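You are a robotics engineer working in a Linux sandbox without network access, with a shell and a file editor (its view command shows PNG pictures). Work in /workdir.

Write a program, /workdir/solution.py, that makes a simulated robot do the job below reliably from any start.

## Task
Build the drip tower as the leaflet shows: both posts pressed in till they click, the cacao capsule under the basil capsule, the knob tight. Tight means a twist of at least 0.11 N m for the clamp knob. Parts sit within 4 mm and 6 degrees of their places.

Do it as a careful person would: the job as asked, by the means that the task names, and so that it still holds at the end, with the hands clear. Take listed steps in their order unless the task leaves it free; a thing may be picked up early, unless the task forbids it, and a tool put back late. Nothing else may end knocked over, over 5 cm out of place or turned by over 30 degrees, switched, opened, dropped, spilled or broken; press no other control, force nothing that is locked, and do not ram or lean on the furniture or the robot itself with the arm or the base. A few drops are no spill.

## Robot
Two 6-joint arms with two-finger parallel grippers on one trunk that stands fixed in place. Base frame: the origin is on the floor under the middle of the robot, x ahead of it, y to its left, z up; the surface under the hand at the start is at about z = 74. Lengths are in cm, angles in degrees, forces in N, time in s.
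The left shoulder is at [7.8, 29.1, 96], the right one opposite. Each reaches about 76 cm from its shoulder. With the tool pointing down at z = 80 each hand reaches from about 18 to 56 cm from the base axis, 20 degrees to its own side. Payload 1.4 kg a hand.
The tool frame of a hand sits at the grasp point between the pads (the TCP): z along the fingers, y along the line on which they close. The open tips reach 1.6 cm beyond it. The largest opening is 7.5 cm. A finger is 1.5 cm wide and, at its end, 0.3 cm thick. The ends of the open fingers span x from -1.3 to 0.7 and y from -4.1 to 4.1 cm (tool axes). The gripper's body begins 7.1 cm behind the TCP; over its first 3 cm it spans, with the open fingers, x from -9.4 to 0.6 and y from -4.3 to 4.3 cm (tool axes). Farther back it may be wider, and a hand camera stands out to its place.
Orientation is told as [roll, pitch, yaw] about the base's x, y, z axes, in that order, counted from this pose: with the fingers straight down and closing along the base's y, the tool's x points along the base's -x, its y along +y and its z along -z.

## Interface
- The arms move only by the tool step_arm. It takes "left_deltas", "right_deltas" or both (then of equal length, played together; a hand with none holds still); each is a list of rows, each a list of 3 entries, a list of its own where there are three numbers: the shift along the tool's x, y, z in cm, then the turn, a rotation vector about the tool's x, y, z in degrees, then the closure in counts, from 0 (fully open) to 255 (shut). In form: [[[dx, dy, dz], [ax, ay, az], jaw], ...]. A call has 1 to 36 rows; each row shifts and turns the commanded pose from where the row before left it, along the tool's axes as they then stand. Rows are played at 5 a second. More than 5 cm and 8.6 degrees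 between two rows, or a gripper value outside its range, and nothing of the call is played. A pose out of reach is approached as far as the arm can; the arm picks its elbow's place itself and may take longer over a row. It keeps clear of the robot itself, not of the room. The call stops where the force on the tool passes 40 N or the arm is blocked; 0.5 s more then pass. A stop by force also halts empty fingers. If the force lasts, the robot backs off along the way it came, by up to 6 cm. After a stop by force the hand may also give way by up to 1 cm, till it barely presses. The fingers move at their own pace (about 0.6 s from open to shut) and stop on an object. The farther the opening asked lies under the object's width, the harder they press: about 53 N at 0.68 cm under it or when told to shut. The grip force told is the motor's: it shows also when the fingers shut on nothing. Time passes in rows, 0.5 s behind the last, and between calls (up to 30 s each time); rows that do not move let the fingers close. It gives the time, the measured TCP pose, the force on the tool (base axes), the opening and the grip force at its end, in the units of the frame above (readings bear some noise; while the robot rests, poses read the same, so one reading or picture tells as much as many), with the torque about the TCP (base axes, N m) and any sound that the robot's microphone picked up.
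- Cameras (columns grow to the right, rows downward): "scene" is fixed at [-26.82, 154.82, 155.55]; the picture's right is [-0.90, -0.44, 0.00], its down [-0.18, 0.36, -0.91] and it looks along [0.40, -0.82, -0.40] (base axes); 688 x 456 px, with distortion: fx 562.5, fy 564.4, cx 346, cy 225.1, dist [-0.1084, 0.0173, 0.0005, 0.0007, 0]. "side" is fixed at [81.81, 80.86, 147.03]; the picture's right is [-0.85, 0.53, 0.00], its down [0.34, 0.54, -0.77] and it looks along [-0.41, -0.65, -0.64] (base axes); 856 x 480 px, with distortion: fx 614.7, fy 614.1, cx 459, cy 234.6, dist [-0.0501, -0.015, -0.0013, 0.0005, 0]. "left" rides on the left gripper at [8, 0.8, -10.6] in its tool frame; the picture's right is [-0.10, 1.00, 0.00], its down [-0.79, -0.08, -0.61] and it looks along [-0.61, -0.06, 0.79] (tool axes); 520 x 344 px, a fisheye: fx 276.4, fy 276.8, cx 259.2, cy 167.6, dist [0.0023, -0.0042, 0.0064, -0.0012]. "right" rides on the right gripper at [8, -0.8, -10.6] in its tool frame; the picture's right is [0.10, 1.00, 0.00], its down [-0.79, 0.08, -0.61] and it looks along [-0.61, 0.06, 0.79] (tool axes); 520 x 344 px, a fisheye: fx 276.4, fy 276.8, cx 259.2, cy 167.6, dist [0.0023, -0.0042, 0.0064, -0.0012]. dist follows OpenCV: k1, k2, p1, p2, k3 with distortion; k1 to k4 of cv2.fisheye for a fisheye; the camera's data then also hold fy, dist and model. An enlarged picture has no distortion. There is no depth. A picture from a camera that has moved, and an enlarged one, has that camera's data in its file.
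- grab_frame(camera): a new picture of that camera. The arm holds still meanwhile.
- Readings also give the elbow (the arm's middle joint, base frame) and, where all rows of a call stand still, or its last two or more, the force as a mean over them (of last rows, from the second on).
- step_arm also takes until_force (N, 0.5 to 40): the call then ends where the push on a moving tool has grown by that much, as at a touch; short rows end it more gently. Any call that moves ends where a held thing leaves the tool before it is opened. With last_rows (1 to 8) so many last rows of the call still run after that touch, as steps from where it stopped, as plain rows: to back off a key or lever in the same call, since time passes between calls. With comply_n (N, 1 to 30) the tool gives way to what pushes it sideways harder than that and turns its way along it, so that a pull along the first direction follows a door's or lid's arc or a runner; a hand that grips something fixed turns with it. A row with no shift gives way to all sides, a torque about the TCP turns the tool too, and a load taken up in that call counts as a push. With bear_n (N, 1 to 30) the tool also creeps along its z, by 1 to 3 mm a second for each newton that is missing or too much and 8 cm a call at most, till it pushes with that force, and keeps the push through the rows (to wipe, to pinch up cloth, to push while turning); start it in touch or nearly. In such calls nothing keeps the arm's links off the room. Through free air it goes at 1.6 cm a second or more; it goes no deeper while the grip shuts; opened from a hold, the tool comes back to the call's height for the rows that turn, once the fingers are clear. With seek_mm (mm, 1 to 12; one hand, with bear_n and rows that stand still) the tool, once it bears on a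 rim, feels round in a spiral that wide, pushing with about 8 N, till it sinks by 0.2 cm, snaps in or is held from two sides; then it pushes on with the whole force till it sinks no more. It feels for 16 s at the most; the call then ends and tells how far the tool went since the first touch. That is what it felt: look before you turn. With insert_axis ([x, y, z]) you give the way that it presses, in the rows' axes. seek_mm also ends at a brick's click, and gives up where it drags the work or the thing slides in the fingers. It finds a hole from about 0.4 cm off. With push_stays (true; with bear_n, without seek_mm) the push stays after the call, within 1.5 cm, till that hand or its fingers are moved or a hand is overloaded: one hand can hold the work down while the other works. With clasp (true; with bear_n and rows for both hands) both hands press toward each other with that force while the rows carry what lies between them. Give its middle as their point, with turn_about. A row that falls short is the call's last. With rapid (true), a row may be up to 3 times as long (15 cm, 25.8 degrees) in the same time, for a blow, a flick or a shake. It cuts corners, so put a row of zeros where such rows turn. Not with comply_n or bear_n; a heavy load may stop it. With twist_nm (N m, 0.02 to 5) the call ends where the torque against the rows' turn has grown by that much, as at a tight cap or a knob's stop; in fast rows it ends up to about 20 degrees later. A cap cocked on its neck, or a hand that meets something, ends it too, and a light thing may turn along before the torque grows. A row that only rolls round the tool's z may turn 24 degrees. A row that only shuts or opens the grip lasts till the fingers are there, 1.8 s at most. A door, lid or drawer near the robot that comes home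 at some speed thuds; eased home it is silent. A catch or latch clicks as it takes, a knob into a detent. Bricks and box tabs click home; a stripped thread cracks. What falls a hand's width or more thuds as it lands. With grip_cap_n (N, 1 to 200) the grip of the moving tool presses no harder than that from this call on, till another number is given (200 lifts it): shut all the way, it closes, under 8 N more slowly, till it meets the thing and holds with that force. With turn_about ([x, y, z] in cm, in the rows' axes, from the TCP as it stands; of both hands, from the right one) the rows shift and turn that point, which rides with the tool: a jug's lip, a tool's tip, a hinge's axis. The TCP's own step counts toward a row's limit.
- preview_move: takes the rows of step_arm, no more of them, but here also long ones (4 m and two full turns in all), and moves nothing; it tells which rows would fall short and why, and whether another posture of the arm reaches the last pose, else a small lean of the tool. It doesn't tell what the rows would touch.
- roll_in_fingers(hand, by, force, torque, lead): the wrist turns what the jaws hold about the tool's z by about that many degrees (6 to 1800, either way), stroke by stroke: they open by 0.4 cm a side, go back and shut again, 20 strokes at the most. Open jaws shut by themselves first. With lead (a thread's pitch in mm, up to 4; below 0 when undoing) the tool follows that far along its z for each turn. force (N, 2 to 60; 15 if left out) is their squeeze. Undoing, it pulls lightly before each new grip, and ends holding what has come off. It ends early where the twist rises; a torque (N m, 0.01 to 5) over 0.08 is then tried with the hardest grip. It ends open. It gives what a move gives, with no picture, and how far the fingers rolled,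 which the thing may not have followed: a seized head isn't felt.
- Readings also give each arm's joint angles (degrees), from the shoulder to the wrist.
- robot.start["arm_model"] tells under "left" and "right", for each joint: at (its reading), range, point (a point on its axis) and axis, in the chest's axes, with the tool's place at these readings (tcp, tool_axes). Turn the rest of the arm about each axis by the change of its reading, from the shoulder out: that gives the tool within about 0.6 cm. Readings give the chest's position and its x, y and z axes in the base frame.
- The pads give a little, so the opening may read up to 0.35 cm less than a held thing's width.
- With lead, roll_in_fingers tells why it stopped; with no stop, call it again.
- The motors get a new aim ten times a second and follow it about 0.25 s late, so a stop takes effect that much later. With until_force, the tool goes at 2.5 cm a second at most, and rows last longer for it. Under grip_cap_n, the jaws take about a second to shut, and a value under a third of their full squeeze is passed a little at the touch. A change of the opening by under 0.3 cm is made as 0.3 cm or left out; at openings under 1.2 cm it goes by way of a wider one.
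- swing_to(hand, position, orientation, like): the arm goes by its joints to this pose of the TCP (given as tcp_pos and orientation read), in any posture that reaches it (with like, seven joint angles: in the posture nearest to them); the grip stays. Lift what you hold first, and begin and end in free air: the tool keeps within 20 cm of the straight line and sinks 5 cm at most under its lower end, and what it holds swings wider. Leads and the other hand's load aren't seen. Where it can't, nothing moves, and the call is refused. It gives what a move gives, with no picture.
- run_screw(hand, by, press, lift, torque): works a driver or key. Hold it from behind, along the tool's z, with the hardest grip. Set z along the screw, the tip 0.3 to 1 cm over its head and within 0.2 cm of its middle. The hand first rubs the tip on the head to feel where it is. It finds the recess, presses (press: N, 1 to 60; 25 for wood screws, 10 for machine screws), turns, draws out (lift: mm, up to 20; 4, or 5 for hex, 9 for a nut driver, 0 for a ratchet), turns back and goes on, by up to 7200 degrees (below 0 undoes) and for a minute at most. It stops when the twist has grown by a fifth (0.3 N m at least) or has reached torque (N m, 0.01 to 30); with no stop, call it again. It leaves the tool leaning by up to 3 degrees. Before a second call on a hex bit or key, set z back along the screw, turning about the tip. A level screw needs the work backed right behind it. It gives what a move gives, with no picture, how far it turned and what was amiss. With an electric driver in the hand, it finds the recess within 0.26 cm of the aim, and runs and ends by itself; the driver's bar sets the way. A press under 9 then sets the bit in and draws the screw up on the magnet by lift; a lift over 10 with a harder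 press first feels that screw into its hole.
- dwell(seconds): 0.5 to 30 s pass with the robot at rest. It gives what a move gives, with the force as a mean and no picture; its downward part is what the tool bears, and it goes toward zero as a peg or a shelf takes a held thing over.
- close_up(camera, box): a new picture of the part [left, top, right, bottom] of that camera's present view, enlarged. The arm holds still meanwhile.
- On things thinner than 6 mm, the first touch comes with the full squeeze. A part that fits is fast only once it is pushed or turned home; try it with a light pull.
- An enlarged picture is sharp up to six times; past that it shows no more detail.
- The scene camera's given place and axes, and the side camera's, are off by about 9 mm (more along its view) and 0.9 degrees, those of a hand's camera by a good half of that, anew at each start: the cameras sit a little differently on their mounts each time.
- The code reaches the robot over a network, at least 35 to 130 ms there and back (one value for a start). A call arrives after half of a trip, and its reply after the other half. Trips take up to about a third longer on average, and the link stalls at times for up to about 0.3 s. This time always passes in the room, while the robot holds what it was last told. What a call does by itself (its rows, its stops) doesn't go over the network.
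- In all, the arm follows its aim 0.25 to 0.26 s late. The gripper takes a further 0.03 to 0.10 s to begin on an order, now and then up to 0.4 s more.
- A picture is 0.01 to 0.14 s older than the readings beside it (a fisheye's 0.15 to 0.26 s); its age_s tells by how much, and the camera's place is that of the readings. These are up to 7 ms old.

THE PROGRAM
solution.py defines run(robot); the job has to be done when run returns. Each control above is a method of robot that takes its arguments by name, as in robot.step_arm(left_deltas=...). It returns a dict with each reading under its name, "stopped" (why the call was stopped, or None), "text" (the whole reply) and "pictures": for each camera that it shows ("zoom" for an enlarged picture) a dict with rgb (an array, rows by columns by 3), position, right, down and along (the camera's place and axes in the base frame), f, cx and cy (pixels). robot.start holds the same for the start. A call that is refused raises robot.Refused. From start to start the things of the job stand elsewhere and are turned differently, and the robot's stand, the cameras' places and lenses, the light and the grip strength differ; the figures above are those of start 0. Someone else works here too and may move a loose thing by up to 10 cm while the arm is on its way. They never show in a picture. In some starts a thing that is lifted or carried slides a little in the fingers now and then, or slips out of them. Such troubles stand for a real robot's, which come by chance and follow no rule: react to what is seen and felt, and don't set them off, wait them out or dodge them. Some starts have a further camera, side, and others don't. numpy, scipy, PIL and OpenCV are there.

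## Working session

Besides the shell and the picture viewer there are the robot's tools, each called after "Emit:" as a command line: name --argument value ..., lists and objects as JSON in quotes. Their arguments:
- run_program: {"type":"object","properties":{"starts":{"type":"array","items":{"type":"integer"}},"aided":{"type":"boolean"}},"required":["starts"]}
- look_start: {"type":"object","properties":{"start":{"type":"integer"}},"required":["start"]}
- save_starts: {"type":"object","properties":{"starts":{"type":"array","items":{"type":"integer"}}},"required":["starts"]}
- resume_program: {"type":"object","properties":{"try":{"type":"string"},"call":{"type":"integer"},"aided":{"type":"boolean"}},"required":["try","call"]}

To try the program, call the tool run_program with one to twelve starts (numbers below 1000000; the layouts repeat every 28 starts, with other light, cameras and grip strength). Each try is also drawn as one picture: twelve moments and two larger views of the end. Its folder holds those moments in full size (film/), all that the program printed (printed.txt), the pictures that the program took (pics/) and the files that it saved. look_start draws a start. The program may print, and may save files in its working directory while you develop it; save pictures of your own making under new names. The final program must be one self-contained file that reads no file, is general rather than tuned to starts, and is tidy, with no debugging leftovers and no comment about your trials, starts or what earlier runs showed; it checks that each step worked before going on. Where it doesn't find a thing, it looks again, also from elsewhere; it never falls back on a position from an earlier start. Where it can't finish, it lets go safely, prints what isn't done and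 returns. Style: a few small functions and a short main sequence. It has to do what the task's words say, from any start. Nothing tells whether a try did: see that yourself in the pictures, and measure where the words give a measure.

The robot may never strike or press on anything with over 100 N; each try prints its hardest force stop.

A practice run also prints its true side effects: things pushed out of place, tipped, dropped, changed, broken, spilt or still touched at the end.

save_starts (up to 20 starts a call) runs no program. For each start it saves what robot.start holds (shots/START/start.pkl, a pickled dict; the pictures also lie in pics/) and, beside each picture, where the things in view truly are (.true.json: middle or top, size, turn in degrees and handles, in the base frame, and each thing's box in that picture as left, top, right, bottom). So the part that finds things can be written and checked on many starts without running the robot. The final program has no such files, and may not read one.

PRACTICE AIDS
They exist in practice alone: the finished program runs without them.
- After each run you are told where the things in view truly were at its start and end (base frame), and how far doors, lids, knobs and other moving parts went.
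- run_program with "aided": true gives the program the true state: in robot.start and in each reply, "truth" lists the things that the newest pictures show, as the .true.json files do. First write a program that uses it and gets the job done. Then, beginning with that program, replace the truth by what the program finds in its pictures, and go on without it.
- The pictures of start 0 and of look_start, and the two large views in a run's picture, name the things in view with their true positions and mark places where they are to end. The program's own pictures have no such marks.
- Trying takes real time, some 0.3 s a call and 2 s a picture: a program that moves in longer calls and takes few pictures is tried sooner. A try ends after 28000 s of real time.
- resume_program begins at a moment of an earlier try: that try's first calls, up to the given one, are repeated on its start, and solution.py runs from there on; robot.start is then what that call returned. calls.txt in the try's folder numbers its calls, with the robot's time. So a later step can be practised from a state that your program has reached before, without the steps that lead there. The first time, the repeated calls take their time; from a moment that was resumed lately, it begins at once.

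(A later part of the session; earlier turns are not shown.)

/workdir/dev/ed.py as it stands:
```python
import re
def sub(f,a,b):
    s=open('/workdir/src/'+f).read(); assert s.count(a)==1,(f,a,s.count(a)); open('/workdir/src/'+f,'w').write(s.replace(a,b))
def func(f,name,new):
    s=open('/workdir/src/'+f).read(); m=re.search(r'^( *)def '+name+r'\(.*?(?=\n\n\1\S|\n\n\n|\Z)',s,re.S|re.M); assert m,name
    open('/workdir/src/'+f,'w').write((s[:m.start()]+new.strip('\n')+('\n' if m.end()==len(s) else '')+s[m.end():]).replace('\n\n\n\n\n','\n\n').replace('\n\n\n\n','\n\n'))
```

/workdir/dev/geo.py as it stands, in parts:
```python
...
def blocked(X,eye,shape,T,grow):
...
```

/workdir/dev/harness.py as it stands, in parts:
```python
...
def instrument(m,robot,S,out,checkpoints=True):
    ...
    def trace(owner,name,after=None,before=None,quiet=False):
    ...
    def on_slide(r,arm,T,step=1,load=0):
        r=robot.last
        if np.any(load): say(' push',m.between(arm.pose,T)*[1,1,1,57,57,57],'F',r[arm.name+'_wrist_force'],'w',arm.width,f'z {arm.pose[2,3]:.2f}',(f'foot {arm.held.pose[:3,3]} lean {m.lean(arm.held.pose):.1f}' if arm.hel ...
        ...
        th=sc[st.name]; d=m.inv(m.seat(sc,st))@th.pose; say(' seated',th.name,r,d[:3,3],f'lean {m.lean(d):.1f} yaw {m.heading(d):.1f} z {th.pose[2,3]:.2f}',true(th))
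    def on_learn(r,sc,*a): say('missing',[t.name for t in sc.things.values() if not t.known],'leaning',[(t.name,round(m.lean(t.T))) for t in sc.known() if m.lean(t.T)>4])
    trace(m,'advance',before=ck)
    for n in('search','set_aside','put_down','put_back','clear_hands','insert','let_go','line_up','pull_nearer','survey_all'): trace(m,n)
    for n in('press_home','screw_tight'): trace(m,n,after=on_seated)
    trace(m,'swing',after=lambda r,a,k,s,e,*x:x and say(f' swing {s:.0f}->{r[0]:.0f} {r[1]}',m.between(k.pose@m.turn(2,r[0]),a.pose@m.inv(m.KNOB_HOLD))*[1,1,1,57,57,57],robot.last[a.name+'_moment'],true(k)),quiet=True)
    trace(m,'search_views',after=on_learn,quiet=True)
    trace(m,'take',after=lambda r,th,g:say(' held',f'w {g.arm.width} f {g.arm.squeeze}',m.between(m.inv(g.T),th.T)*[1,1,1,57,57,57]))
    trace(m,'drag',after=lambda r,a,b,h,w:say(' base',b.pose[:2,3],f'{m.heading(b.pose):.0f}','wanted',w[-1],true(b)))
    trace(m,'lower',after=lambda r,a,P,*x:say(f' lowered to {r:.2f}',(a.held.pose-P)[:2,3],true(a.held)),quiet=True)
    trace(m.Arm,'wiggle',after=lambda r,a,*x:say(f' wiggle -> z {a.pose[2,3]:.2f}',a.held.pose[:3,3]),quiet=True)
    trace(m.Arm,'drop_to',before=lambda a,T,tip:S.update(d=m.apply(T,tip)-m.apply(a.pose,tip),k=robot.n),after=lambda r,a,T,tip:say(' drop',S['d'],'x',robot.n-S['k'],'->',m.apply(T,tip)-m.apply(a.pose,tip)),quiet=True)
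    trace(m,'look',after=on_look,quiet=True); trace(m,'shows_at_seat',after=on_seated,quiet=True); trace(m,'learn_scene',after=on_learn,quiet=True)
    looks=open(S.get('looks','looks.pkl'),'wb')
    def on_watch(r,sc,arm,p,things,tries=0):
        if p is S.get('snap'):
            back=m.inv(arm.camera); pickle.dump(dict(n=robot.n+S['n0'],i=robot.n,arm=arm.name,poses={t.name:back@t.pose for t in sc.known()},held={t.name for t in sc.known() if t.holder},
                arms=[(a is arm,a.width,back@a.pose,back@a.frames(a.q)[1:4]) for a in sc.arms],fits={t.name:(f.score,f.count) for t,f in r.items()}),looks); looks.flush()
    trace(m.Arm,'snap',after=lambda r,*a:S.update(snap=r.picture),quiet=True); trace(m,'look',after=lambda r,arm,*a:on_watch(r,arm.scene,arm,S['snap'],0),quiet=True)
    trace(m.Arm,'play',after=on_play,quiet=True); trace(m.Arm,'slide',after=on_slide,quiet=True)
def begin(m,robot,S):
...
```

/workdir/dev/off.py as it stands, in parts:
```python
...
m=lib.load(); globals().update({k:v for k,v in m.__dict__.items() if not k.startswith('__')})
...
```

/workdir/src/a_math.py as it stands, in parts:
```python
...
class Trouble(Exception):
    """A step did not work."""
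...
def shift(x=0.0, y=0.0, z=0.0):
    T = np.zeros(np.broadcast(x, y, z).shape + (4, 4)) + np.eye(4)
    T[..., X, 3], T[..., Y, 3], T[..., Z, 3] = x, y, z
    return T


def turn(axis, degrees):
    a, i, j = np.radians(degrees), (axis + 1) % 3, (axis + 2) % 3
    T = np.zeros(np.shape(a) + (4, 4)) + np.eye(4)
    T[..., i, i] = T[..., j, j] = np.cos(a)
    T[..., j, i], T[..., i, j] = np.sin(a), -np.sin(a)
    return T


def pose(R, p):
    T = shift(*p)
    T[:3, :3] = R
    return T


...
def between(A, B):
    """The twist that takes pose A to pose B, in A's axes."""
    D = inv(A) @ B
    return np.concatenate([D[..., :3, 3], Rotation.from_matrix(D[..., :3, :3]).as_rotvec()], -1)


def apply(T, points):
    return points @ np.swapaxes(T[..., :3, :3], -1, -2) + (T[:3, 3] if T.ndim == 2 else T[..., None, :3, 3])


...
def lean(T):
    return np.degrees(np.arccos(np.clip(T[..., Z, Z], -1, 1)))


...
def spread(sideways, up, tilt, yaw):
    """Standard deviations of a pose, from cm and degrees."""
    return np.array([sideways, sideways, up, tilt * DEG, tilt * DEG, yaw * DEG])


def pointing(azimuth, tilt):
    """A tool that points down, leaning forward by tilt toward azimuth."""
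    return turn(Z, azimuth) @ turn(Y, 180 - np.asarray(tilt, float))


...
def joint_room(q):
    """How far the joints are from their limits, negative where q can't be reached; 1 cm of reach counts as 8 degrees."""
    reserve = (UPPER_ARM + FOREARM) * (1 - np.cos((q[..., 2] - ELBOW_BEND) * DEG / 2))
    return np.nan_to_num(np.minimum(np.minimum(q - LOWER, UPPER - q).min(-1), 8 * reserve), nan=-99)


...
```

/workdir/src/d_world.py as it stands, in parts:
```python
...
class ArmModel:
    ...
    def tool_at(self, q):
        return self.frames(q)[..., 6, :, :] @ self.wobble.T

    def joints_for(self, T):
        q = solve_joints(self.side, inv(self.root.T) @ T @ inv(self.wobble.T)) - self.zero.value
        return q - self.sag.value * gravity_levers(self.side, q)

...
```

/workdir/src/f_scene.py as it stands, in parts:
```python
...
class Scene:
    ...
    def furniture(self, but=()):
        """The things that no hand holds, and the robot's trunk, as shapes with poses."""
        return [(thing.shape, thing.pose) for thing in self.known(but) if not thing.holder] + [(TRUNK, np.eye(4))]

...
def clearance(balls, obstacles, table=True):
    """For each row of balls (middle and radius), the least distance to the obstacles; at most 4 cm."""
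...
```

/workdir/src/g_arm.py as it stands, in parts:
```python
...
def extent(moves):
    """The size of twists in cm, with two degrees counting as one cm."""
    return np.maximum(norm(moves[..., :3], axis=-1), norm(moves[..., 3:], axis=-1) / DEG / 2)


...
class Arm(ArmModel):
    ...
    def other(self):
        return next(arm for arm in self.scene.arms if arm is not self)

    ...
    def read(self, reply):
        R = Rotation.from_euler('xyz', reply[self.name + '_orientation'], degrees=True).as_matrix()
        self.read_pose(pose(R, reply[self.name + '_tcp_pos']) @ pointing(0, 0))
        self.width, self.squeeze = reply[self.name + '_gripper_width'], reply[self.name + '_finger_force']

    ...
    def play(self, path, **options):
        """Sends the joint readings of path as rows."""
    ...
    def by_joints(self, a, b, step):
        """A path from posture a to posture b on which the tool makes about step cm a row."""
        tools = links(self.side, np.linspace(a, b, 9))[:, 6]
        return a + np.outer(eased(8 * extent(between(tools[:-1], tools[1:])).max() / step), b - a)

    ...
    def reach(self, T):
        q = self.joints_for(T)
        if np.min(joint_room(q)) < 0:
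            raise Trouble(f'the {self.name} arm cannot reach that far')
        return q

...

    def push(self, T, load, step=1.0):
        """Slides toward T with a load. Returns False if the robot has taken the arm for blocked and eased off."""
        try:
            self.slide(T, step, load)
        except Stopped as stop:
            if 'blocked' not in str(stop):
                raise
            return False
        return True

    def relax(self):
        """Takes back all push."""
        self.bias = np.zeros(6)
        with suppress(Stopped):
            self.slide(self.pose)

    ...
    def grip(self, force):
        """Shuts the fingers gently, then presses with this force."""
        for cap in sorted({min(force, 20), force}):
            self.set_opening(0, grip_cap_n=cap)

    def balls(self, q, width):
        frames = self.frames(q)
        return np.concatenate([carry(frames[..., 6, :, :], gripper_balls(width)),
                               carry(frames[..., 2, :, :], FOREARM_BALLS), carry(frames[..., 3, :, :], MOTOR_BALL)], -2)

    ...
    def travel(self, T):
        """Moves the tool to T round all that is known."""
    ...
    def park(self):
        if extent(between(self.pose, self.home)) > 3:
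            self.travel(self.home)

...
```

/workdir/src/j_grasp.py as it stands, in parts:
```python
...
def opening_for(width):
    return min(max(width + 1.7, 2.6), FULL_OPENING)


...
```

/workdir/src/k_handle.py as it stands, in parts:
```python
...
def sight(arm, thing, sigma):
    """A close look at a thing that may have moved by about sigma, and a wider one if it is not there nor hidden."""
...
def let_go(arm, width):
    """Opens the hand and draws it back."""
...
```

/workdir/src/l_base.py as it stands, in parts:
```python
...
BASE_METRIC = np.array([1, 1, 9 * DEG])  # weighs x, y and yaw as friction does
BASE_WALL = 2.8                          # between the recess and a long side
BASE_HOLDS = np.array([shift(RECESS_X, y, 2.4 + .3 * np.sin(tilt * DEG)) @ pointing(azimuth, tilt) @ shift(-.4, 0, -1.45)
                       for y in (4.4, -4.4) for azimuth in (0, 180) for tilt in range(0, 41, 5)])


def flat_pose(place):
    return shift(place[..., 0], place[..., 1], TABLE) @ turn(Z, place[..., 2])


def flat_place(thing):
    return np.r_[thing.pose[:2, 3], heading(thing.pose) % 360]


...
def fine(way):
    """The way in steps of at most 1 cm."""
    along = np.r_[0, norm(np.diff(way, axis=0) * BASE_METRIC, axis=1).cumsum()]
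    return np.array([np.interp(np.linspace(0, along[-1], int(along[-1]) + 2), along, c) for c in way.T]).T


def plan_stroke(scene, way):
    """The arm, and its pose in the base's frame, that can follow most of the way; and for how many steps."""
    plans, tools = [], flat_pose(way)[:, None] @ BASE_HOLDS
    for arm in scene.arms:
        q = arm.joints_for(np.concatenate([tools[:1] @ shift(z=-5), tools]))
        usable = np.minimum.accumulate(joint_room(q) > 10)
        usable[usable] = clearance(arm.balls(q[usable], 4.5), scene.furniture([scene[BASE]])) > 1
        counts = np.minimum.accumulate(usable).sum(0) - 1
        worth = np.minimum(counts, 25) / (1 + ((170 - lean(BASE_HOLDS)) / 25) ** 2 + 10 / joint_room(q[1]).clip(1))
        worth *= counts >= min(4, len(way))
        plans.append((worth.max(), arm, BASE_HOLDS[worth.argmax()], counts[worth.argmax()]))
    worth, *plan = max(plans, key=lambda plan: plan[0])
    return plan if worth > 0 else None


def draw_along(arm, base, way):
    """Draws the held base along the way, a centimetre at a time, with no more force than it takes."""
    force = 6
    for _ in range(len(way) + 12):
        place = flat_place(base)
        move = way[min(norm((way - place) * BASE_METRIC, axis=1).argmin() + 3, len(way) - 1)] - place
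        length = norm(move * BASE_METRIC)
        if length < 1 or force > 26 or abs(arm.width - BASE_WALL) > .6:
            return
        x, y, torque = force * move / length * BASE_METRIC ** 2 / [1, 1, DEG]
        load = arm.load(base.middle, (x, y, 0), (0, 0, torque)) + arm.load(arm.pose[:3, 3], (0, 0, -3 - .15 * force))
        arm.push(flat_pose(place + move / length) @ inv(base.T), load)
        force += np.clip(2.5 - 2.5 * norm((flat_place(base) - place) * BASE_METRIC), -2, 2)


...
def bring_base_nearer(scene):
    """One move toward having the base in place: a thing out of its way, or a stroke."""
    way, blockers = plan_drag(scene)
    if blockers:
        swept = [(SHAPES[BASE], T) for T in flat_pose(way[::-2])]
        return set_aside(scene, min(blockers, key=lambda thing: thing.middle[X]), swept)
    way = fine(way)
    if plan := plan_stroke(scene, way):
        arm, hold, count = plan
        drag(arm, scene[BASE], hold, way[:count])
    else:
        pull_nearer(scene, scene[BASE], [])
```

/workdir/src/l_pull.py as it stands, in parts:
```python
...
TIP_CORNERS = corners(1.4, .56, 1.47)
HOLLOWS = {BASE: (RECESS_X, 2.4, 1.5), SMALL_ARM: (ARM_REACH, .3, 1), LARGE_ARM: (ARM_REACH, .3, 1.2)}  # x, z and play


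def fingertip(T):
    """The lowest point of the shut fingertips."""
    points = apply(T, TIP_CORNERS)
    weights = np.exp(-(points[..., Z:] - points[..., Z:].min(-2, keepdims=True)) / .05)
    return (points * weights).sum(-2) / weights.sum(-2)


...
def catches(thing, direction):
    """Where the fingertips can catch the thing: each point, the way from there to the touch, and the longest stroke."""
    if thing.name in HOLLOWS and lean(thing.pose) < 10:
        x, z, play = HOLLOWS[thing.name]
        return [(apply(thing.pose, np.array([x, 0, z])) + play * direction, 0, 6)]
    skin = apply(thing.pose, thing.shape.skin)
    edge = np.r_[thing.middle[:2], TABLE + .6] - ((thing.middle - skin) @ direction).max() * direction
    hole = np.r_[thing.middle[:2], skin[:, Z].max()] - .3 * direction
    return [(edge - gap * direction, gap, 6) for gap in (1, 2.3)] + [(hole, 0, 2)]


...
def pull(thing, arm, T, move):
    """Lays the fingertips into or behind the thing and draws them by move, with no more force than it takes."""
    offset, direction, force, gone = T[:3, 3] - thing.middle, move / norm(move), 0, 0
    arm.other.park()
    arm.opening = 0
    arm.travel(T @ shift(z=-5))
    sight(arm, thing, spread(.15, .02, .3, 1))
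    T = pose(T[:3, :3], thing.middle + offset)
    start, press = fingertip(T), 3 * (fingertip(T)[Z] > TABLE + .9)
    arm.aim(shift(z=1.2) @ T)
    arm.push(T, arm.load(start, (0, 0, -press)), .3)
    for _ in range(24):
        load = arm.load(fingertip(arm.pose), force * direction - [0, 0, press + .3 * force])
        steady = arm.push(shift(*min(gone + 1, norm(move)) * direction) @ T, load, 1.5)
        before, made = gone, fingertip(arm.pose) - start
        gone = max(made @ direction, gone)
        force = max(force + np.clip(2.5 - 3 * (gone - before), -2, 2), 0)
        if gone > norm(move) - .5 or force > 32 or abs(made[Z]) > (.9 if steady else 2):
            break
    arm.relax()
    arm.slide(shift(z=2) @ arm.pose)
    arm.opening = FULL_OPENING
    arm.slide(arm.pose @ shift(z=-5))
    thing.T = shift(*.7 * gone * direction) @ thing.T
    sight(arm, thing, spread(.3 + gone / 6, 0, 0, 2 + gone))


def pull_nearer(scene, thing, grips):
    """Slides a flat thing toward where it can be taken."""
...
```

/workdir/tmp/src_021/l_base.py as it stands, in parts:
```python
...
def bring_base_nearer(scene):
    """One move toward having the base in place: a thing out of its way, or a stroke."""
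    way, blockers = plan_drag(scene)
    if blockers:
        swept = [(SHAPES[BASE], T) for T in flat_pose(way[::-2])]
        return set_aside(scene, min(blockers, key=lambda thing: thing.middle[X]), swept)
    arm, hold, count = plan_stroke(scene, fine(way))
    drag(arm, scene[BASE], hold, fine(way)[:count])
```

```bash
cd /workdir; cat dev/dry.py dev/view.py dev/lib.py; cat dev/lay2.py | head -40
```

```text
"""planning only: perfect robot, no vision"""
from off import *
import traceback,os
class Fake:
    Refused=KeyError
    def __init__(s,start): s.start=start; s.n=0
def setup(n):
    st=pickle.load(open(f'/workdir/shots/{n}/start.pkl','rb')); sc=Scene(); R=Fake(st); arms=[Arm(R,sc,k) for k in('left','right')]; tr=truth(n)
    for k,t in tr.items():
        T=tpose(t)
        if k==RESERVOIR and t['tilt']>5:
            near=min((x for x in tr if x!=k),key=lambda x:norm(np.subtract(tr[x]['centre'],t['centre']))); d=np.subtract(tr[near]['centre'],t['centre'])
            W=turn(Z,np.degrees(np.arctan2(d[1],d[0])) if t['tilt']<50 else float(os.environ.get('YAW',200)))@turn(Y,t['tilt']); T=shift(*(np.array(t['centre'])-apply(W,SHAPES[k].bounds[0]))[:2],74-apply(W,SHAPES[k].skin)[:,2].min())@W
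        sc[k].put(T,np.zeros(6))
    d=np.subtract(tr[NEEDLE]['centre'],tr[LONG_POST]['centre'])
    sc[POST_RACK].put(shift(*tr[SHORT_POST]['centre'][:2],74)@turn(Z,np.degrees(np.arctan2(d[1],d[0]))),np.zeros(6))
    sc[FUNNEL_RACK].put(shift(*tr[FUNNEL]['centre'][:2],74)@turn(Z,tr[FUNNEL]['yaw']),np.zeros(6))
    for a in arms: a.q=a.command=a.joints_for(a.home)
    return sc
def play(s,path,**k):
    s.robot.n+=1; s.command=path[-1]; s.q=path[-1]-s.bias; s.width=s.opening if s.opening>0 else s.want
    if k.get('twist_nm'): s.scene[KNOB].T=seat(s.scene,LEAFLET[11]); raise Stopped('torque')
Arm.rest=lambda s,t:None
Arm.play=play
SL=Arm.slide; Arm.slide=lambda s,T,step=1,load=0:(SL(s,T,step),setattr(s.scene,'clicked',s.scene.clicked or np.any(load)))
m.sight=lambda *a:None; m.look_from_both_sides=lambda *a:(True,True)
out=[]
m.shows_at_seat=lambda sc,st,P:(sc[st.name].put(seat(sc,st),np.zeros(6)),True)[1]
m.print=lambda *a:out[-1:]==['!!'+' '.join(a)] or out.append('!!'+' '.join(a))
PD=m.put_down

m.lower=lambda a,P,*x:(a.slide(P@inv(a.held.T)),0)[1]
def wrapf(name,f):
    g=getattr(m,name)
    def w(*a,**k): f(*a,**k); return g(*a,**k)
    setattr(m,name,w)
def ft(th,g):
    out.append(f"{th.name.split()[0 if th.name in(CACAO,BASIL,LONG_POST,SHORT_POST,SMALL_ARM,LARGE_ARM) else -1][:5]}:{g.arm.name[0]}{180-lean(g.T):.0f}({g.cost:.0f})")
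wrapf('take',ft); wrapf('reach_for',lambda t,g:setattr(g.arm,'want',g.width)); wrapf('put_down',lambda a,P:out.append(f'>({P[0,3]:.0f},{P[1,3]:.0f})')); wrapf('drag',lambda a,b,h,w:(setattr(a,'want',2.8),out.append(f'drag:{a.name[0]}{180-lean(h):.0f}x{len(w)}')))
wrapf('pull',lambda t,a,T,mv:(setattr(a,'want',0),out.append(f'PULL:{t.name.split()[-1]}:{a.name[0]}{180-lean(T):.0f}{mv[:2].round(1)}')))
m.search=lambda sc,t:setattr(t,'known',True)
if __name__=='__main__':
  for n in map(int,sys.argv[1:]):
    sc=setup(n); out.clear(); t=time.time()
    try:
        m.build(sc); m.withdraw(sc)
    except Trouble as e: out.append('FAIL '+str(e)+' @'+'/'.join(f.name for f in traceback.extract_tb(e.__traceback__)[3:]))
    print(n,f'{time.time()-t:.0f}s',*out,flush=True)
"""dev: view.py run call.. : overlays the present shapes on the looks at those calls (RAW=1: no overlay; FIT=name: refit first; K scale; C columns)"""
import os,sys,glob,cv2,pickle,numpy as np
import harness as H, lib, rec
def folder(run): return sorted(glob.glob('/workdir/runs/'+run+'*'))[0]
def replay(run,extra=None,src=None,log='/dev/null',looks='/dev/null',at=0,hook=None):
    run=folder(run); m=lib.load(src or run+'/src'); R=rec.Replay(run); S=dict(depth=0,n0=0,t=0,looks=looks)
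    if R.start['t']: sc=H.begin(m,R,S)
    if at or not R.start['t']:
        n,f=[c for c in sorted((int(os.path.basename(f).split('_')[1]),f) for f in glob.glob(run+'/ck_*')) if c[0]<=at or not at][-1 if at else 0]
        R.n=n-S['n0']; R.last=R.log[R.n][2]; sc=H.restore(m,f,R)
    H.instrument(m,R,S,open(log,'w'),False)
    if hook: hook(m,sc,lambda:R.n+S['n0'])
    try: exec(open('/workdir/dev/'+extra).read(),{**m.__dict__,'sc':sc,'robot':R,'m':m}) if extra else m.build(sc)
    except (rec.End,m.Trouble) as e: print('replay:',repr(e))
    return m,sc
def looks(m,run,want=None):
    run=folder(run); f=open(run+'/looks.pkl','rb'); L=rec.calls(run); out={}
    while True:
        try: d=pickle.load(f)
        except EOFError: return out
        if (want is None or want(d)) and L[d['i']][2].get('pictures'):
            d['picture']=m.as_picture(next(iter(rec.unpack(L[d['i']][2])['pictures'].values()))); out[d['n']]=d
def screens(m,d,but):
    s=[(m.SHAPES[n],T,.04) for n,T in d['poses'].items() if n!=but]
    for own,w,T,F in d['arms']: s+=[(m.gripper_shape(round(w,1)),T,.12)]+([] if own else [(m.CAMERA_BOOM,T,.12)]+[(a,b,.12) for a,b in zip(m.LIMBS,F)])
    return s
def draw(m,d,k=1,only=None,raw=False,shape=None):
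    p=d['picture']; im=cv2.resize((255*(p.rgb[:,:,::-1]/255)**.8).astype(np.uint8),None,fx=k,fy=k,interpolation=cv2.INTER_CUBIC)
    for n,T in () if raw else d['poses'].items():
        if only and n!=only: continue
        sh=shape or m.SHAPES[n]; P,_=m.visible_edges(p,sh,T,screens(m,d,n)+[(sh,T,-.03)])
        for x,y in p.pixels(m.apply(T,P)): cv2.circle(im,(int((x*k+(k-1)/2)*16),int((y*k+(k-1)/2)*16)),18,(255,0,255),-1,cv2.LINE_AA,4)
    cv2.putText(im,str(d['n']),(3,14),0,.5,(255,0,0)); return im
def sheet(ims,cols,path='/workdir/tmp/a.png'):
    h,w=max(i.shape[0] for i in ims),max(i.shape[1] for i in ims); ims=[cv2.copyMakeBorder(i,0,h-i.shape[0],0,w-i.shape[1],0) for i in ims]; ims+=[ims[0]*0]*(-len(ims)%cols)
    cv2.imwrite(path,np.vstack([np.hstack(ims[i:i+cols]) for i in range(0,len(ims),cols)]))
if __name__=='__main__':
    m=lib.load(); want=list(map(int,sys.argv[2:])); D=looks(m,sys.argv[1],lambda d:d['n'] in want)
    sheet([draw(m,D[n],float(os.environ.get('K',1)),raw=os.environ.get('RAW')) for n in want if n in D],min(len(D),int(os.environ.get('C',3))))
"""dev: load the src modules into one namespace (file names kept for tracebacks)"""
import glob, sys, types, os
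def load(root='/workdir/src'):
    m=types.ModuleType('tower'); sys.modules['tower']=m
    for f in sorted(glob.glob(root+'/[a-z]_*.py')): exec(compile(open(f).read(),f,'exec'),m.__dict__)
    return m
"""top view of layouts with the present shapes"""
from dry import *
def top(sc,k=6,title=''):
    im=np.full((int(80*k),int(135*k),3),235,np.uint8); px=lambda X:np.c_[(72-X[:,1])*k,(92-X[:,0])*k].astype(np.int32)
    for x in range(20,91,10): cv2.line(im,*map(tuple,px(np.array([[x,72],[x,-63]])).tolist()),(215,215,215)); cv2.putText(im,str(x),tuple(px(np.array([[x,72]]))[0].tolist()),0,.35,(0,0,0))
    for y in range(-60,71,10): cv2.line(im,*map(tuple,px(np.array([[10,y],[92,y]])).tolist()),(215,215,215)); cv2.putText(im,str(y),tuple(px(np.array([[13,y]]))[0].tolist()),0,.35,(0,0,0))
    for y in(30,-30):
        for r in(48,67): cv2.circle(im,tuple(px(np.array([[6,y]]))[0].tolist()),int(r*k),(200,170,120))
    for t in sc.known():
        for s in t.shape.solids: cv2.polylines(im,[cv2.convexHull(px(apply(t.pose,s.vertices)))],True,(90,90,90))
        cv2.putText(im,t.name.split()[0 if t.name in(CACAO,BASIL,LONG_POST,SHORT_POST,SMALL_ARM,LARGE_ARM) else -1][:4],tuple((px(t.middle[None])[0]-[12,0]).tolist()),0,.35,(0,0,200))
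    cv2.circle(im,tuple(px(apply(sc[BASE].pose,np.array([[3.5,0,0]])))[0].tolist()),3*k,(0,90,200))
    cv2.putText(im,title,(40,20),0,.7,(0,0,255),2); return im
if __name__=='__main__': sheet([top(setup(int(n)),5,n) for n in sys.argv[1:]],2)
```

```bash
cd /workdir/dev; export OMP_NUM_THREADS=1 OPENBLAS_NUM_THREADS=1; python lay2.py 7 10; ./lg 025_start63 140 215 | head -90
```

```text
 143 push [-.18 -.07 .27 .17 -.47 .2] F [-1.3, .8, 2.3] w .83 z 75.79 foot [45.01 42.95 74.07] lean .5
 143 lowered to .07 [-.18 -.05] 
 143 let_go left .83
 148 look left arm:.93/130 rese:.80/43
 149 advance small flask
 149 pull_nearer tower base
 152 look left base:.88/144 rack:.96/13
 154 push [-.07 .03 -.02 -.39 -.18 -.01] F [-8.9, 3.7, 4.5] w .0 z 77.76 
 155 push [-.42 -.48 -.28 1.37 -.59 -.15] F [10.7, -4.7, -.7] w .0 z 77.94 
 156 push [-.19 -.42 -.35 1.18 -.5 -.08] F [6.1, -2.6, 1.9] w .0 z 77.82 
 157 push [-.19 -.47 -.39 1.18 -.57 -.01] F [10.2, -4.5, 2.2] w .0 z 77.83 
 158 push [-.24 -.48 -.6 1.68 -.53 .05] F [8.8, -3.4, 2.3] w .0 z 77.68 
 159 !! Stopped stopped in row 2 (left hand): the arm was blocked (hand on something outside); the commanded pose is now the measured one
 160 !! Stopped stopped in row 11 (left hand): the arm was blocked (hand on something outside); the commanded pose is now the measured one
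 161 !! Stopped stopped in row 12 (left hand): the arm was blocked (hand on something outside); the commanded pose is now the measured one
 162 !! Stopped stopped in row 12 (left hand): the arm was blocked (hand on something outside); the commanded pose is now the measured one
 163 !! Stopped stopped in row 12 (left hand): the arm was blocked (hand on something outside); the commanded pose is now the measured one
 164 !! Stopped stopped in row 12 (left hand): the arm was blocked (hand on something outside); the commanded pose is now the measured one
 165 !! Stopped stopped in row 12 (left hand): the arm was blocked (hand on something outside); the commanded pose is now the measured one
 170 look left base:.94/146 filt:.96/26 post:.91/52 rack:.88/20
 171 advance small flask
 171 pull_nearer tower base
 174 look left base:.92/139 rack:.96/18
 176 push [.29 .13 .13 -.23 .65 .24] F [-2.5, .9, 3.9] w .0 z 77.80 
 177 push [.05 -.43 -.25 1.5 -.13 -.06] F [10.9, -4.3, -.1] w .0 z 77.90 
 178 push [.01 -.44 -.29 1.54 .06 -.29] F [6.1, -2.9, 1.2] w .0 z 77.88 
 179 push [-.03 -.6 -.28 2.51 -.06 -.08] F [8.4, -3.2, 1.9] w .0 z 78.01 
 180 push [-.05 -.48 -.26 1.92 -.1 -.14] F [-2.1, 2.7, 3.8] w .0 z 77.95 
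 181 push [-.15 -.6 -.1 1.82 -.24 -.27] F [-1.8, .6, 6.0] w .0 z 78.15 
 182 !! Stopped stopped in row 2 (left hand): the arm was blocked (hand on something outside); the commanded pose is now the measured one
 183 !! Stopped stopped in row 10 (left hand): the arm was blocked (hand on something outside); the commanded pose is now the measured one
 184 !! Stopped stopped in row 11 (left hand): the arm was blocked (hand on something outside); the commanded pose is now the measured one
 185 !! Stopped stopped in row 11 (left hand): the arm was blocked (hand on something outside); the commanded pose is now the measured one
 186 !! Stopped stopped in row 12 (left hand): the arm was blocked (hand on something outside); the commanded pose is now the measured one
 187 !! Stopped stopped in row 11 (left hand): the arm was blocked (hand on something outside); the commanded pose is now the measured one
 192 look left base:.94/147 filt:.88/20 post:.95/73 rack:.83/21
 193 advance small flask
 193 pull_nearer tower base
 196 look left base:.94/154 rack:.96/18
 198 push [.24 .19 .12 -.38 .24 .12] F [-4.2, 2.1, 5.3] w .0 z 77.78 
 199 push [.09 -.37 -.28 1.39 -.11 -.08] F [7.2, -3.3, 1.3] w .0 z 77.86 
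 200 push [-.02 -.39 -.36 1.59 -.21 -.28] F [-3.0, 2.1, 3.1] w .0 z 77.82 
 201 push [-.07 -.59 -.28 1.97 -.45 -.34] F [8.5, -3.0, .9] w .0 z 78.02 
 202 push [-.11 -.55 -.3 1.9 -.32 -.49] F [4.4, -2.2, 2.2] w .0 z 77.99 
 203 !! Stopped stopped in row 2 (left hand): the arm was blocked (hand on something outside); the commanded pose is now the measured one
 204 !! Stopped stopped in row 10 (left hand): the arm was blocked (hand on something outside); the commanded pose is now the measured one
 205 !! Stopped stopped in row 10 (left hand): the arm was blocked (hand on something outside); the commanded pose is now the measured one
 206 !! Stopped stopped in row 12 (left hand): the arm was blocked (hand on something outside); the commanded pose is now the measured one
 207 !! Stopped stopped in row 11 (left hand): the arm was blocked (hand on something outside); the commanded pose is now the measured one
 208 !! Stopped stopped in row 11 (left hand): the arm was blocked (hand on something outside); the commanded pose is now the measured one
 209 !! Stopped stopped in row 12 (left hand): the arm was blocked (hand on something outside); the commanded pose is now the measured one
 214 look left base:.94/146 filt:.85/22 post:.95/83 rack:.90/22
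 215 advance small flask
 215 pull_nearer tower base
```

View /workdir/tmp/a.png

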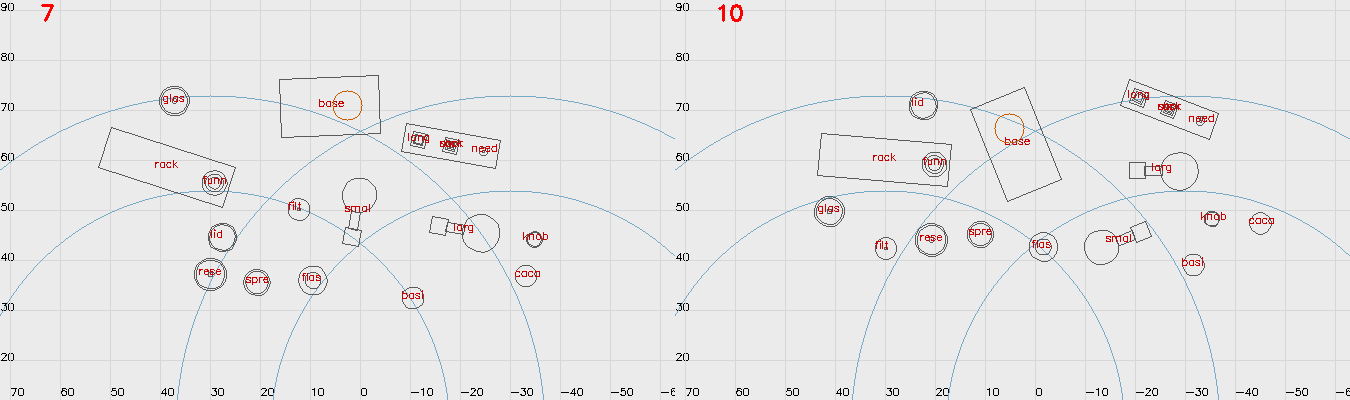

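```bash
cd /workdir/dev; export OMP_NUM_THREADS=1 OPENBLAS_NUM_THREADS=1; cp -r ../src ../tmp/src_025; python - <<'E'
from ed import *
func('g_arm.py','push','''
    def push(self, T, load, step=1.0):
        """Moves toward T with a load. A heavy one is eased at the end, or the robot would take the arm for blocked."""
        goal = self.reach(T) + self.bias
        aim = np.clip(goal + load, LOWER + 1, UPPER - 1)
        lag = extent(between(self.tool_at(self.q), self.tool_at(aim)))
        ease = [aim] * 3 + [*self.by_joints(aim, self.q + (aim - self.q) * 3.5 / lag, step)] if lag > 4 else []
        self.play(np.vstack([self.by_joints(self.command, aim, step), *ease]))
''')
sub('l_base.py','''BASE_WALL = 2.8                          # between the recess and a long side
BASE_HOLDS = np.array([shift(RECESS_X, y, 2.4 + .3 * np.sin(tilt * DEG)) @ pointing(azimuth, tilt) @ shift(-.4, 0, -1.45)
                       for y in (4.4, -4.4) for azimuth in (0, 180) for tilt in range(0, 41, 5)])


''','''

def wall_holds(x, y, azimuth, width, tilts, cost):
    """Pinches of the wall between a hollow of the base and its outside, with the fingertips 0.6 cm down."""
    return [Grasp(cost + ((tilt - 10) / 25) ** 2, None, shift(x, y, 2.4) @ turn(Z, side) @ shift(-.7 * np.cos(2 * tilt * DEG))
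                  @ pointing(0, tilt) @ shift(-.7, 0, -1.45), width) for side in (azimuth, azimuth + 180) for tilt in tilts]


BASE_HOLDS = wall_holds(8.25, 0, 90, 3.5, range(0, 41, 5), 1.5) + wall_holds(-7.86, 0, 90, 4.28, range(30, 51, 5), 4)
for edge in (1, -1):
    BASE_HOLDS += wall_holds(RECESS_X, 4.4 * edge, 0, 2.8, range(0, 41, 5), 1)
    BASE_HOLDS += wall_holds(SOCKET_X, 3.26 * edge, 0, 5.08, range(30, 51, 5), 4)


''')
func('l_base.py','plan_stroke','''
def plan_stroke(scene, way):
    """The hold by which the base can follow most of the way, and for how many steps."""
    plans, places = [], flat_pose(way)
    for arm, hold in itertools.product(scene.arms, BASE_HOLDS):
        tools = places @ hold.T
        q = arm.joints_for(np.array([tools[0] @ shift(z=-5), shift(z=1.2) @ tools[0], *tools]))
        usable = np.minimum.accumulate(joint_room(q) > np.arange(len(q)).clip(3, 10))
        if usable[2]:
            usable[usable] = clearance(arm.balls(q[usable], opening_for(hold.width)), scene.furniture([scene[BASE]])) > 1
            count = np.minimum.accumulate(usable).sum() - 2
            if count >= min(4, len(way)):
                plans.append((min(count, 25) / (hold.cost + 10 / joint_room(q[2])), hold._replace(arm=arm), count))
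    if not plans:
        raise Trouble('the base is out of reach')
    return max(plans, key=lambda plan: plan[0])[1:]
''')
func('l_base.py','draw_along','''
def draw_along(base, hold, way):
    """Draws the held base along the way, a centimetre at a time, with no more force than it takes."""
    arm, force = hold.arm, 6
    for _ in range(len(way) + 12):
        place = flat_place(base)
        move = way[min(norm((way - place) * BASE_METRIC, axis=1).argmin() + 3, len(way) - 1)] - place
        length = norm(move * BASE_METRIC)
        if length < 1 or force > 26 or abs(arm.width - hold.width) > .6 or abs(base.pose[Z, 3] - TABLE) > .8:
            return
        x, y, torque = force * move / length * BASE_METRIC ** 2 / [1, 1, DEG]
        load = arm.load(base.middle, (x, y, 0), (0, 0, torque)) + arm.load(arm.pose[:3, 3], (0, 0, -3 - .15 * force))
        arm.push(flat_pose(place + move / length) @ inv(base.T), load)
        force += np.clip(2.5 - 2.5 * norm((flat_place(base) - place) * BASE_METRIC), -2, 2)
''')
func('l_base.py','drag','''
def drag(base, hold, way):
    """Pinches the base by a wall and draws it along the way."""
    arm = hold.arm
    arm.other.park()
    arm.opening = hold.width + 1.1
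    arm.travel(base.pose @ hold.T @ shift(z=-5))
    sight(arm, base, spread(.15, 0, 0, 1))
    arm.aim(shift(z=1.2) @ base.pose @ hold.T)
    arm.push(shift(z=-.2) @ base.pose @ hold.T, arm.load(arm.pose[:3, 3], (0, 0, -4)), .3)
    arm.grip(60)
    base.put(base.pose, spread(.1, 0, 0, 1), like=base, holder=arm)
    with suppress(Trouble):
        draw_along(base, hold, way)
    arm.relax()
    base.put(flat_pose(flat_place(base)), spread(.7, 0, 0, 5))
    let_go(arm, hold.width)
    sight(arm, base, spread(.3, 0, 0, 2))
''')
sub('l_base.py','''    way = fine(way)
    if plan := plan_stroke(scene, way):
        arm, hold, count = plan
        drag(arm, scene[BASE], hold, way[:count])
    else:
        pull_nearer(scene, scene[BASE], [])
''','''    hold, count = plan_stroke(scene, fine(way))
    drag(scene[BASE], hold, fine(way)[:count])
''')
E
sed -i "s/wrapf('drag',lambda a,b,h,w:(setattr(a,'want',2.8),out.append(f'drag:{a.name\[0\]}{180-lean(h):.0f}x{len(w)}')))/wrapf('drag',lambda b,h,w:(setattr(h.arm,'want',h.width),out.append(f'drag:{h.arm.name[0]}{180-lean(h.T):.0f}w{h.width}x{len(w)}')))/" dry.py
grep -n "drag" dry.py | cut -c1-50; sed -n 1,40p t34.py; cat off.py
```

```text
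39:wrapf('take',ft); wrapf('reach_for',lambda t,g:
"""drag statistics"""
import re,glob,sys,numpy as np
for f in sum((sorted(glob.glob(f'../runs/{r}*/log.txt')) for r in sys.argv[1:]),[]):
    on=False
    for l in open(f):
        if re.search(r'\d+ +drag ',l): on=True; z=[]; le=[]; bl=0; sl=0; F=[]; hand=l.split()[2]
        if not on: continue
        g=re.search(r'F \[(.*?)\].*foot \[(.*?)\] lean (\S+)',l)
        if g: z.append(float(g[2].split()[2])); le.append(float(g[3])); F.append(np.hypot(*eval(g[1])[:2]))
        bl+='blocked' in l; sl+='left the tool' in l
        if 'let_go' in l:
            on=False
            if z: print(f.split('/')[2],hand[0],len(z),f'z0 {z[0]-74:.2f} max {max(z)-74:.2f} last {z[-1]-74:.2f} lean {max(le)} F {np.median(F):.0f}/{max(F):.0f} blocked {bl}','SLIP'*sl)
import sys,time,pickle,glob; sys.path.insert(0,'/workdir/dev')
import lib,rec,numpy as np,cv2,json
np.set_printoptions(precision=2,suppress=True,linewidth=200)
m=lib.load(); globals().update({k:v for k,v in m.__dict__.items() if not k.startswith('__')})
def truth(s):
    th={}
    for f in glob.glob(f'/workdir/shots/{s}/pics/*.true.json'):
        for t in json.load(open(f))['things']: th[t['name']]=t
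    return th
def tpose(t):
    T=shift(*t['centre'][:2],t['foot_top_z'][0])@turn(Z,t['yaw'])
    return T@shift({SMALL_ARM:-5.2,LARGE_ARM:-5.35}.get(t['name'],0))
def load_views(run):
    log=rec.calls(run)
    class R:
        start=rec.unpack(log[0][2])
        def grab_frame(**k): return R.r
        close_up=grab_frame
    sc=Scene(); arms={n:Arm(R,sc,n) for n in('left','right')}; whole=[]; enl=[]
    for k,a,r in log[1:]:
        if k=='step_arm':
            for x in sc.arms: x.read(r)
        else: R.r=rec.unpack(r); (whole if k=='grab_frame' else enl).append(arms[a['camera']].snap())
    return sc,whole,enl,{t['name']:t for t in R.start['truth']}
def overlay(sc,view,k=1,things=None,gam=.8):
    with view:
        p=view.picture; im=cv2.resize((255*(p.rgb[:,:,::-1]/255)**gam).astype(np.uint8),None,fx=k,fy=k,interpolation=cv2.INTER_CUBIC)
        for t in things or sc.known():
            T=inv(view.arm.camera)@t.pose; P,_=visible_edges(p,t.shape,T,sc.screens(view.arm,[t])+[(t.shape,T,-.03)])
            for x,y in p.pixels(apply(T,P)): cv2.circle(im,(int((x*k+(k-1)/2)*16),int((y*k+(k-1)/2)*16)),14,(255,0,255),-1,cv2.LINE_AA,4)
    return im
def sheet(ims,cols,path='/workdir/tmp/a.png'):
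    h,w=max(i.shape[0] for i in ims),max(i.shape[1] for i in ims); ims=[cv2.copyMakeBorder(i,0,h-i.shape[0],0,w-i.shape[1],0) for i in ims]; ims+=[ims[0]*0]*(-len(ims)%cols)
    cv2.imwrite(path,np.vstack([np.hstack(ims[i:i+cols]) for i in range(0,len(ims),cols)]))
```

```bash
cd /workdir/dev; for r in ../runs/02[1-5]*; do n=$(grep -c pull_nearer $r/log.txt); [ $n -gt 0 ] && echo $r $n $(grep pull_nearer $r/log.txt | awk '{print $1":"$4}' | head -8); done; ./lg 023_start47 | grep -A14 -m1 pull_nearer
```

```text
../runs/022_start10 9 121:base 136:base 152:base 168:base 184:base 200:base 216:base 232:base
../runs/022_start11 2 929:ring 950:ring
../runs/022_start19 11 606:spreader 630:spreader 653:spreader 678:spreader 701:spreader 725:spreader 751:spreader 774:spreader
../runs/022_start7 8 146:base 160:base 175:base 188:base 203:base 218:base 232:base 246:base
../runs/023_start35 38 150:base 167:base 185:base 202:base 222:base 239:base 259:base 275:base
../runs/023_start38 39 121:base 140:base 158:base 176:base 195:base 214:base 232:base 252:base
../runs/023_start47 6 615:spreader 629:spreader 643:spreader 657:spreader 675:spreader 688:spreader
../runs/025_start22 1 654:ring
../runs/025_start26 2 921:lid 943:lid
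../runs/025_start63 34 149:base 171:base 193:base 215:base 236:base 258:base 280:base 300:base
 615 pull_nearer drip spreader
 619 look left spre:.88/76
 621 push [.16 -.33 -.12 .55 -.07 -.25] F [2.2, .0, 1.3] w .0 z 76.50 
 622 push [.12 -.13 -.36 -.45 -.23 -.13] F [4.4, -.2, -.2] w .0 z 76.50 
 623 push [.09 -.11 -.36 -.46 -.3 -.05] F [3.5, -.2, .8] w .0 z 76.52 
 628 look left spre:.86/85
 629 advance drip spreader
 629 set_aside drip spreader
 629 pull_nearer drip spreader
 632 look left spre:.80/73
 634 push [.13 -.25 -.15 .72 .51 .01] F [-3.1, -1.2, 2.5] w .0 z 76.62 
 635 push [-.01 -.08 -.38 -.1 .47 .13] F [-5.1, -.9, 2.8] w .0 z 76.59 
 636 push [-.14 -.01 -.45 -.31 .3 .14] F [2.9, -1.0, 1.1] w .0 z 76.61 
 637 push [-.17 -.08 -.43 -.21 .37 -.06] F [2.7, .5, 1.9] w .0 z 76.57 
 642 look left spre:.86/79
```

```bash
cd /workdir/dev; ./lg 025_start22 650 680 | cut -c1-120 | head -22;  ./lg 025_start26 921 965 | cut -c1-120 | head -36
```

```text
 652 look left glas:.81/67 spre:.92/59 funn:.88/16 caps:.75/13 caps:.62/30 post:.99/23 arm:.89/91
 653 look right glas:.86/55 spre:.80/62 caps:.59/17 caps:.63/35 post:.94/42 arm:.88/92
 653 seated drip spreader True [-.06 .04 -.] lean .3 yaw 74.7 z 92.34 
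 654 advance drip spreader
 654 advance large ring arm
 654 set_aside large ring arm
 654 pull_nearer large ring arm
 658 look right arm:.84/161
 662 push [.03 -.04 -.23 -.09 .36 .11] F [3.6, .7, -.6] w .0 z 75.67 
 663 push [.1 -.07 -.19 -.36 .27 .04] F [10.9, -.5, -1.3] w .0 z 75.75 
 664 push [.1 .03 -.18 -.39 .47 .11] F [4.6, .2, .5] w .0 z 75.76 
 665 push [.02 .12 -.1 -.49 .48 .11] F [6.8, .9, -.6] w .0 z 75.76 
 666 push [.13 -.01 -.1 -.36 .09 .04] F [4.7, .1, -.4] w .0 z 75.83 
 667 push [.21 -.05 -.13 -.44 .2 -.03] F [6.0, .7, -1.2] w .0 z 75.87 
 672 look right arm:.82/161 rack:.97/12
 673 advance large ring arm
 673 set_aside large ring arm
 673 take large ring arm right tilt35 cost7.8
 676 look right arm:.83/162 rack:.83/14
 679 look right arm:.84/150 rack:.83/16
 921 advance rum reservoir
 921 advance reservoir lid
 921 set_aside reservoir lid
 921 pull_nearer reservoir lid
 925 look left lid:.88/80
 929 push [.39 -.19 -.06 -.63 .11 .16] F [-2.9, -.3, 1.7] w .0 z 76.03 
 930 push [.29 -.15 .04 -.79 .08 .08] F [9.1, 1.6, -1.5] w .0 z 76.07 
 931 push [.29 -.25 .01 -.57 -.1 -.1] F [3.5, .7, .0] w .0 z 75.99 
 937 push [.89 -.16 .11 -.21 .71 1.03] F [3.9, 1.2, -.3] w .0 z 76.41 
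 942 look left lid:.60/85
 943 advance reservoir lid
 943 set_aside reservoir lid
 943 pull_nearer reservoir lid
 946 look left lid:.89/77
 958 look left lid:.89/58
 959 advance reservoir lid
 959 take reservoir lid left tilt30 cost6.1
 962 look left lid:.98/14 rack:.20/34
 965 look left lid:.00/0 rack:.69/26
```

```bash
cd /workdir/dev; export OMP_NUM_THREADS=1 OPENBLAS_NUM_THREADS=1; python - <<'E'
from ed import *
sub('l_pull.py',"HOLLOWS = {BASE: (RECESS_X, 2.4, 1.5), SMALL_ARM: (ARM_REACH, .3, 1), LARGE_ARM: (ARM_REACH, .3, 1.2)}  # x, z and play\n","")
sub('l_pull.py','''    if thing.name in HOLLOWS and lean(thing.pose) < 10:
        x, z, play = HOLLOWS[thing.name]
        return [(apply(thing.pose, np.array([x, 0, z])) + play * direction, 0, 6)]
''','''    if thing.name in (SMALL_ARM, LARGE_ARM) and lean(thing.pose) < 10:
        return [(apply(thing.pose, np.array([ARM_REACH, 0, .3])) + 1.1 * direction, 0, 6)]
''')
sub('l_pull.py','''    for _ in range(24):
        load = arm.load(fingertip(arm.pose), force * direction - [0, 0, press + .3 * force])
        steady = arm.push(shift(*min(gone + 1, norm(move)) * direction) @ T, load, 1.5)
''','''    for _ in range(16):
        load = arm.load(fingertip(arm.pose), force * direction - [0, 0, press + .2 * force])
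        arm.push(shift(*min(gone + 1, norm(move)) * direction) @ T, load, 1.5)
''')
sub('l_pull.py',"force > 32 or abs(made[Z]) > (.9 if steady else 2)","force > 10 or abs(made[Z]) > .9")
s=open('harness.py').read()
s=s.replace("trace(m,'drag',after=lambda r,a,b,h,w:","trace(m,'drag',after=lambda r,b,h,w:")
s=s.replace("trace(m.Arm,'slide',after=on_slide,quiet=True)","trace(m.Arm,'slide',after=on_slide,quiet=True); trace(m.Arm,'push',after=lambda r,a,T,load,*x:on_slide(r,a,T,1,load),quiet=True)")
open('harness.py','w').write(s)
s=open('dry.py').read()
s=s.replace("m.sight=lambda","PU=Arm.push; Arm.push=lambda s,T,load,step=1:(PU(s,T,0*load,step),setattr(s.scene,'clicked',True))\nm.sight=lambda")
open('dry.py','w').write(s)
E
(python dry.py 7 0 1 2 3 4 5 6 8 9 > ../tmp/d1.txt 2>&1 &  python dry.py 10 11 12 13 14 15 16 17 18 19 > ../tmp/d2.txt 2>&1; wait); cat ../tmp/d1.txt ../tmp/d2.txt | sed -E 's/flask:[lr][0-9]+\([0-9]+\) funne.*needl:[lr][0-9]+\([0-9]+\)$/.../'
```

```text
7 12s basil:r10(1) >(34,-20) small:l10(5) >(45,43) !!small flask: the base is out of reach FAIL the small flask could not be built in @
0 15s small:r15(1) >(48,-29) large:r20(4) >(45,-44) drag:l10w2.8x24 ...
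1 15s small:r15(1) >(42,-38) large:r15(2) >(51,-17) drag:l10w2.8x15 ...
2 17s small:r15(1) >(42,-26) drag:r20w2.8x24 ...
3 15s sprea:r20(1) >(37,-20) drag:r10w2.8x18 ...
4 16s small:r10(2) >(45,-41) drag:l15w2.8x19 ...
5 12s drag:l15w2.8x23 ...
6 20s knob:r15(1) >(43,-38) flask:r15(1) >(34,-44) drag:l10w2.8x17 ...
8 15s small:r10(2) >(42,-17) filte:l20(1) >(43,40) drag:r20w2.8x19 ...
9 15s basil:r20(1) >(43,-20) drag:l0w2.8x19 ...
10 18s flask:l15(1) >(34,16) drag:r45w5.08x11 drag:l35w3.5x13 drag:l30w2.8x23 ...
11 21s sprea:r15(1) >(43,-32) small:r10(2) >(45,-44) drag:r30w2.8x28 ...
12 19s flask:l15(1) >(43,43) large:r10(3) >(48,-38) drag:l10w2.8x29 ...
13 16s filte:l20(1) >(40,46) drag:l10w2.8x22 ...
14 18s large:r5(2) >(45,-38) drag:r20w2.8x20 ...
15 14s lid:l15(1) >(40,22) drag:l10w2.8x25 ...
16 19s small:r20(2) >(45,-20) large:r15(2) >(57,-32) drag:l10w2.8x26 drag:r10w2.8x9 ...
17 14s drag:r10w2.8x24 ...
18 14s cacao:l15(1) >(40,13) drag:r15w2.8x21 ...
19 21s drag:l15w2.8x19 drag:r10w2.8x7 ...
```

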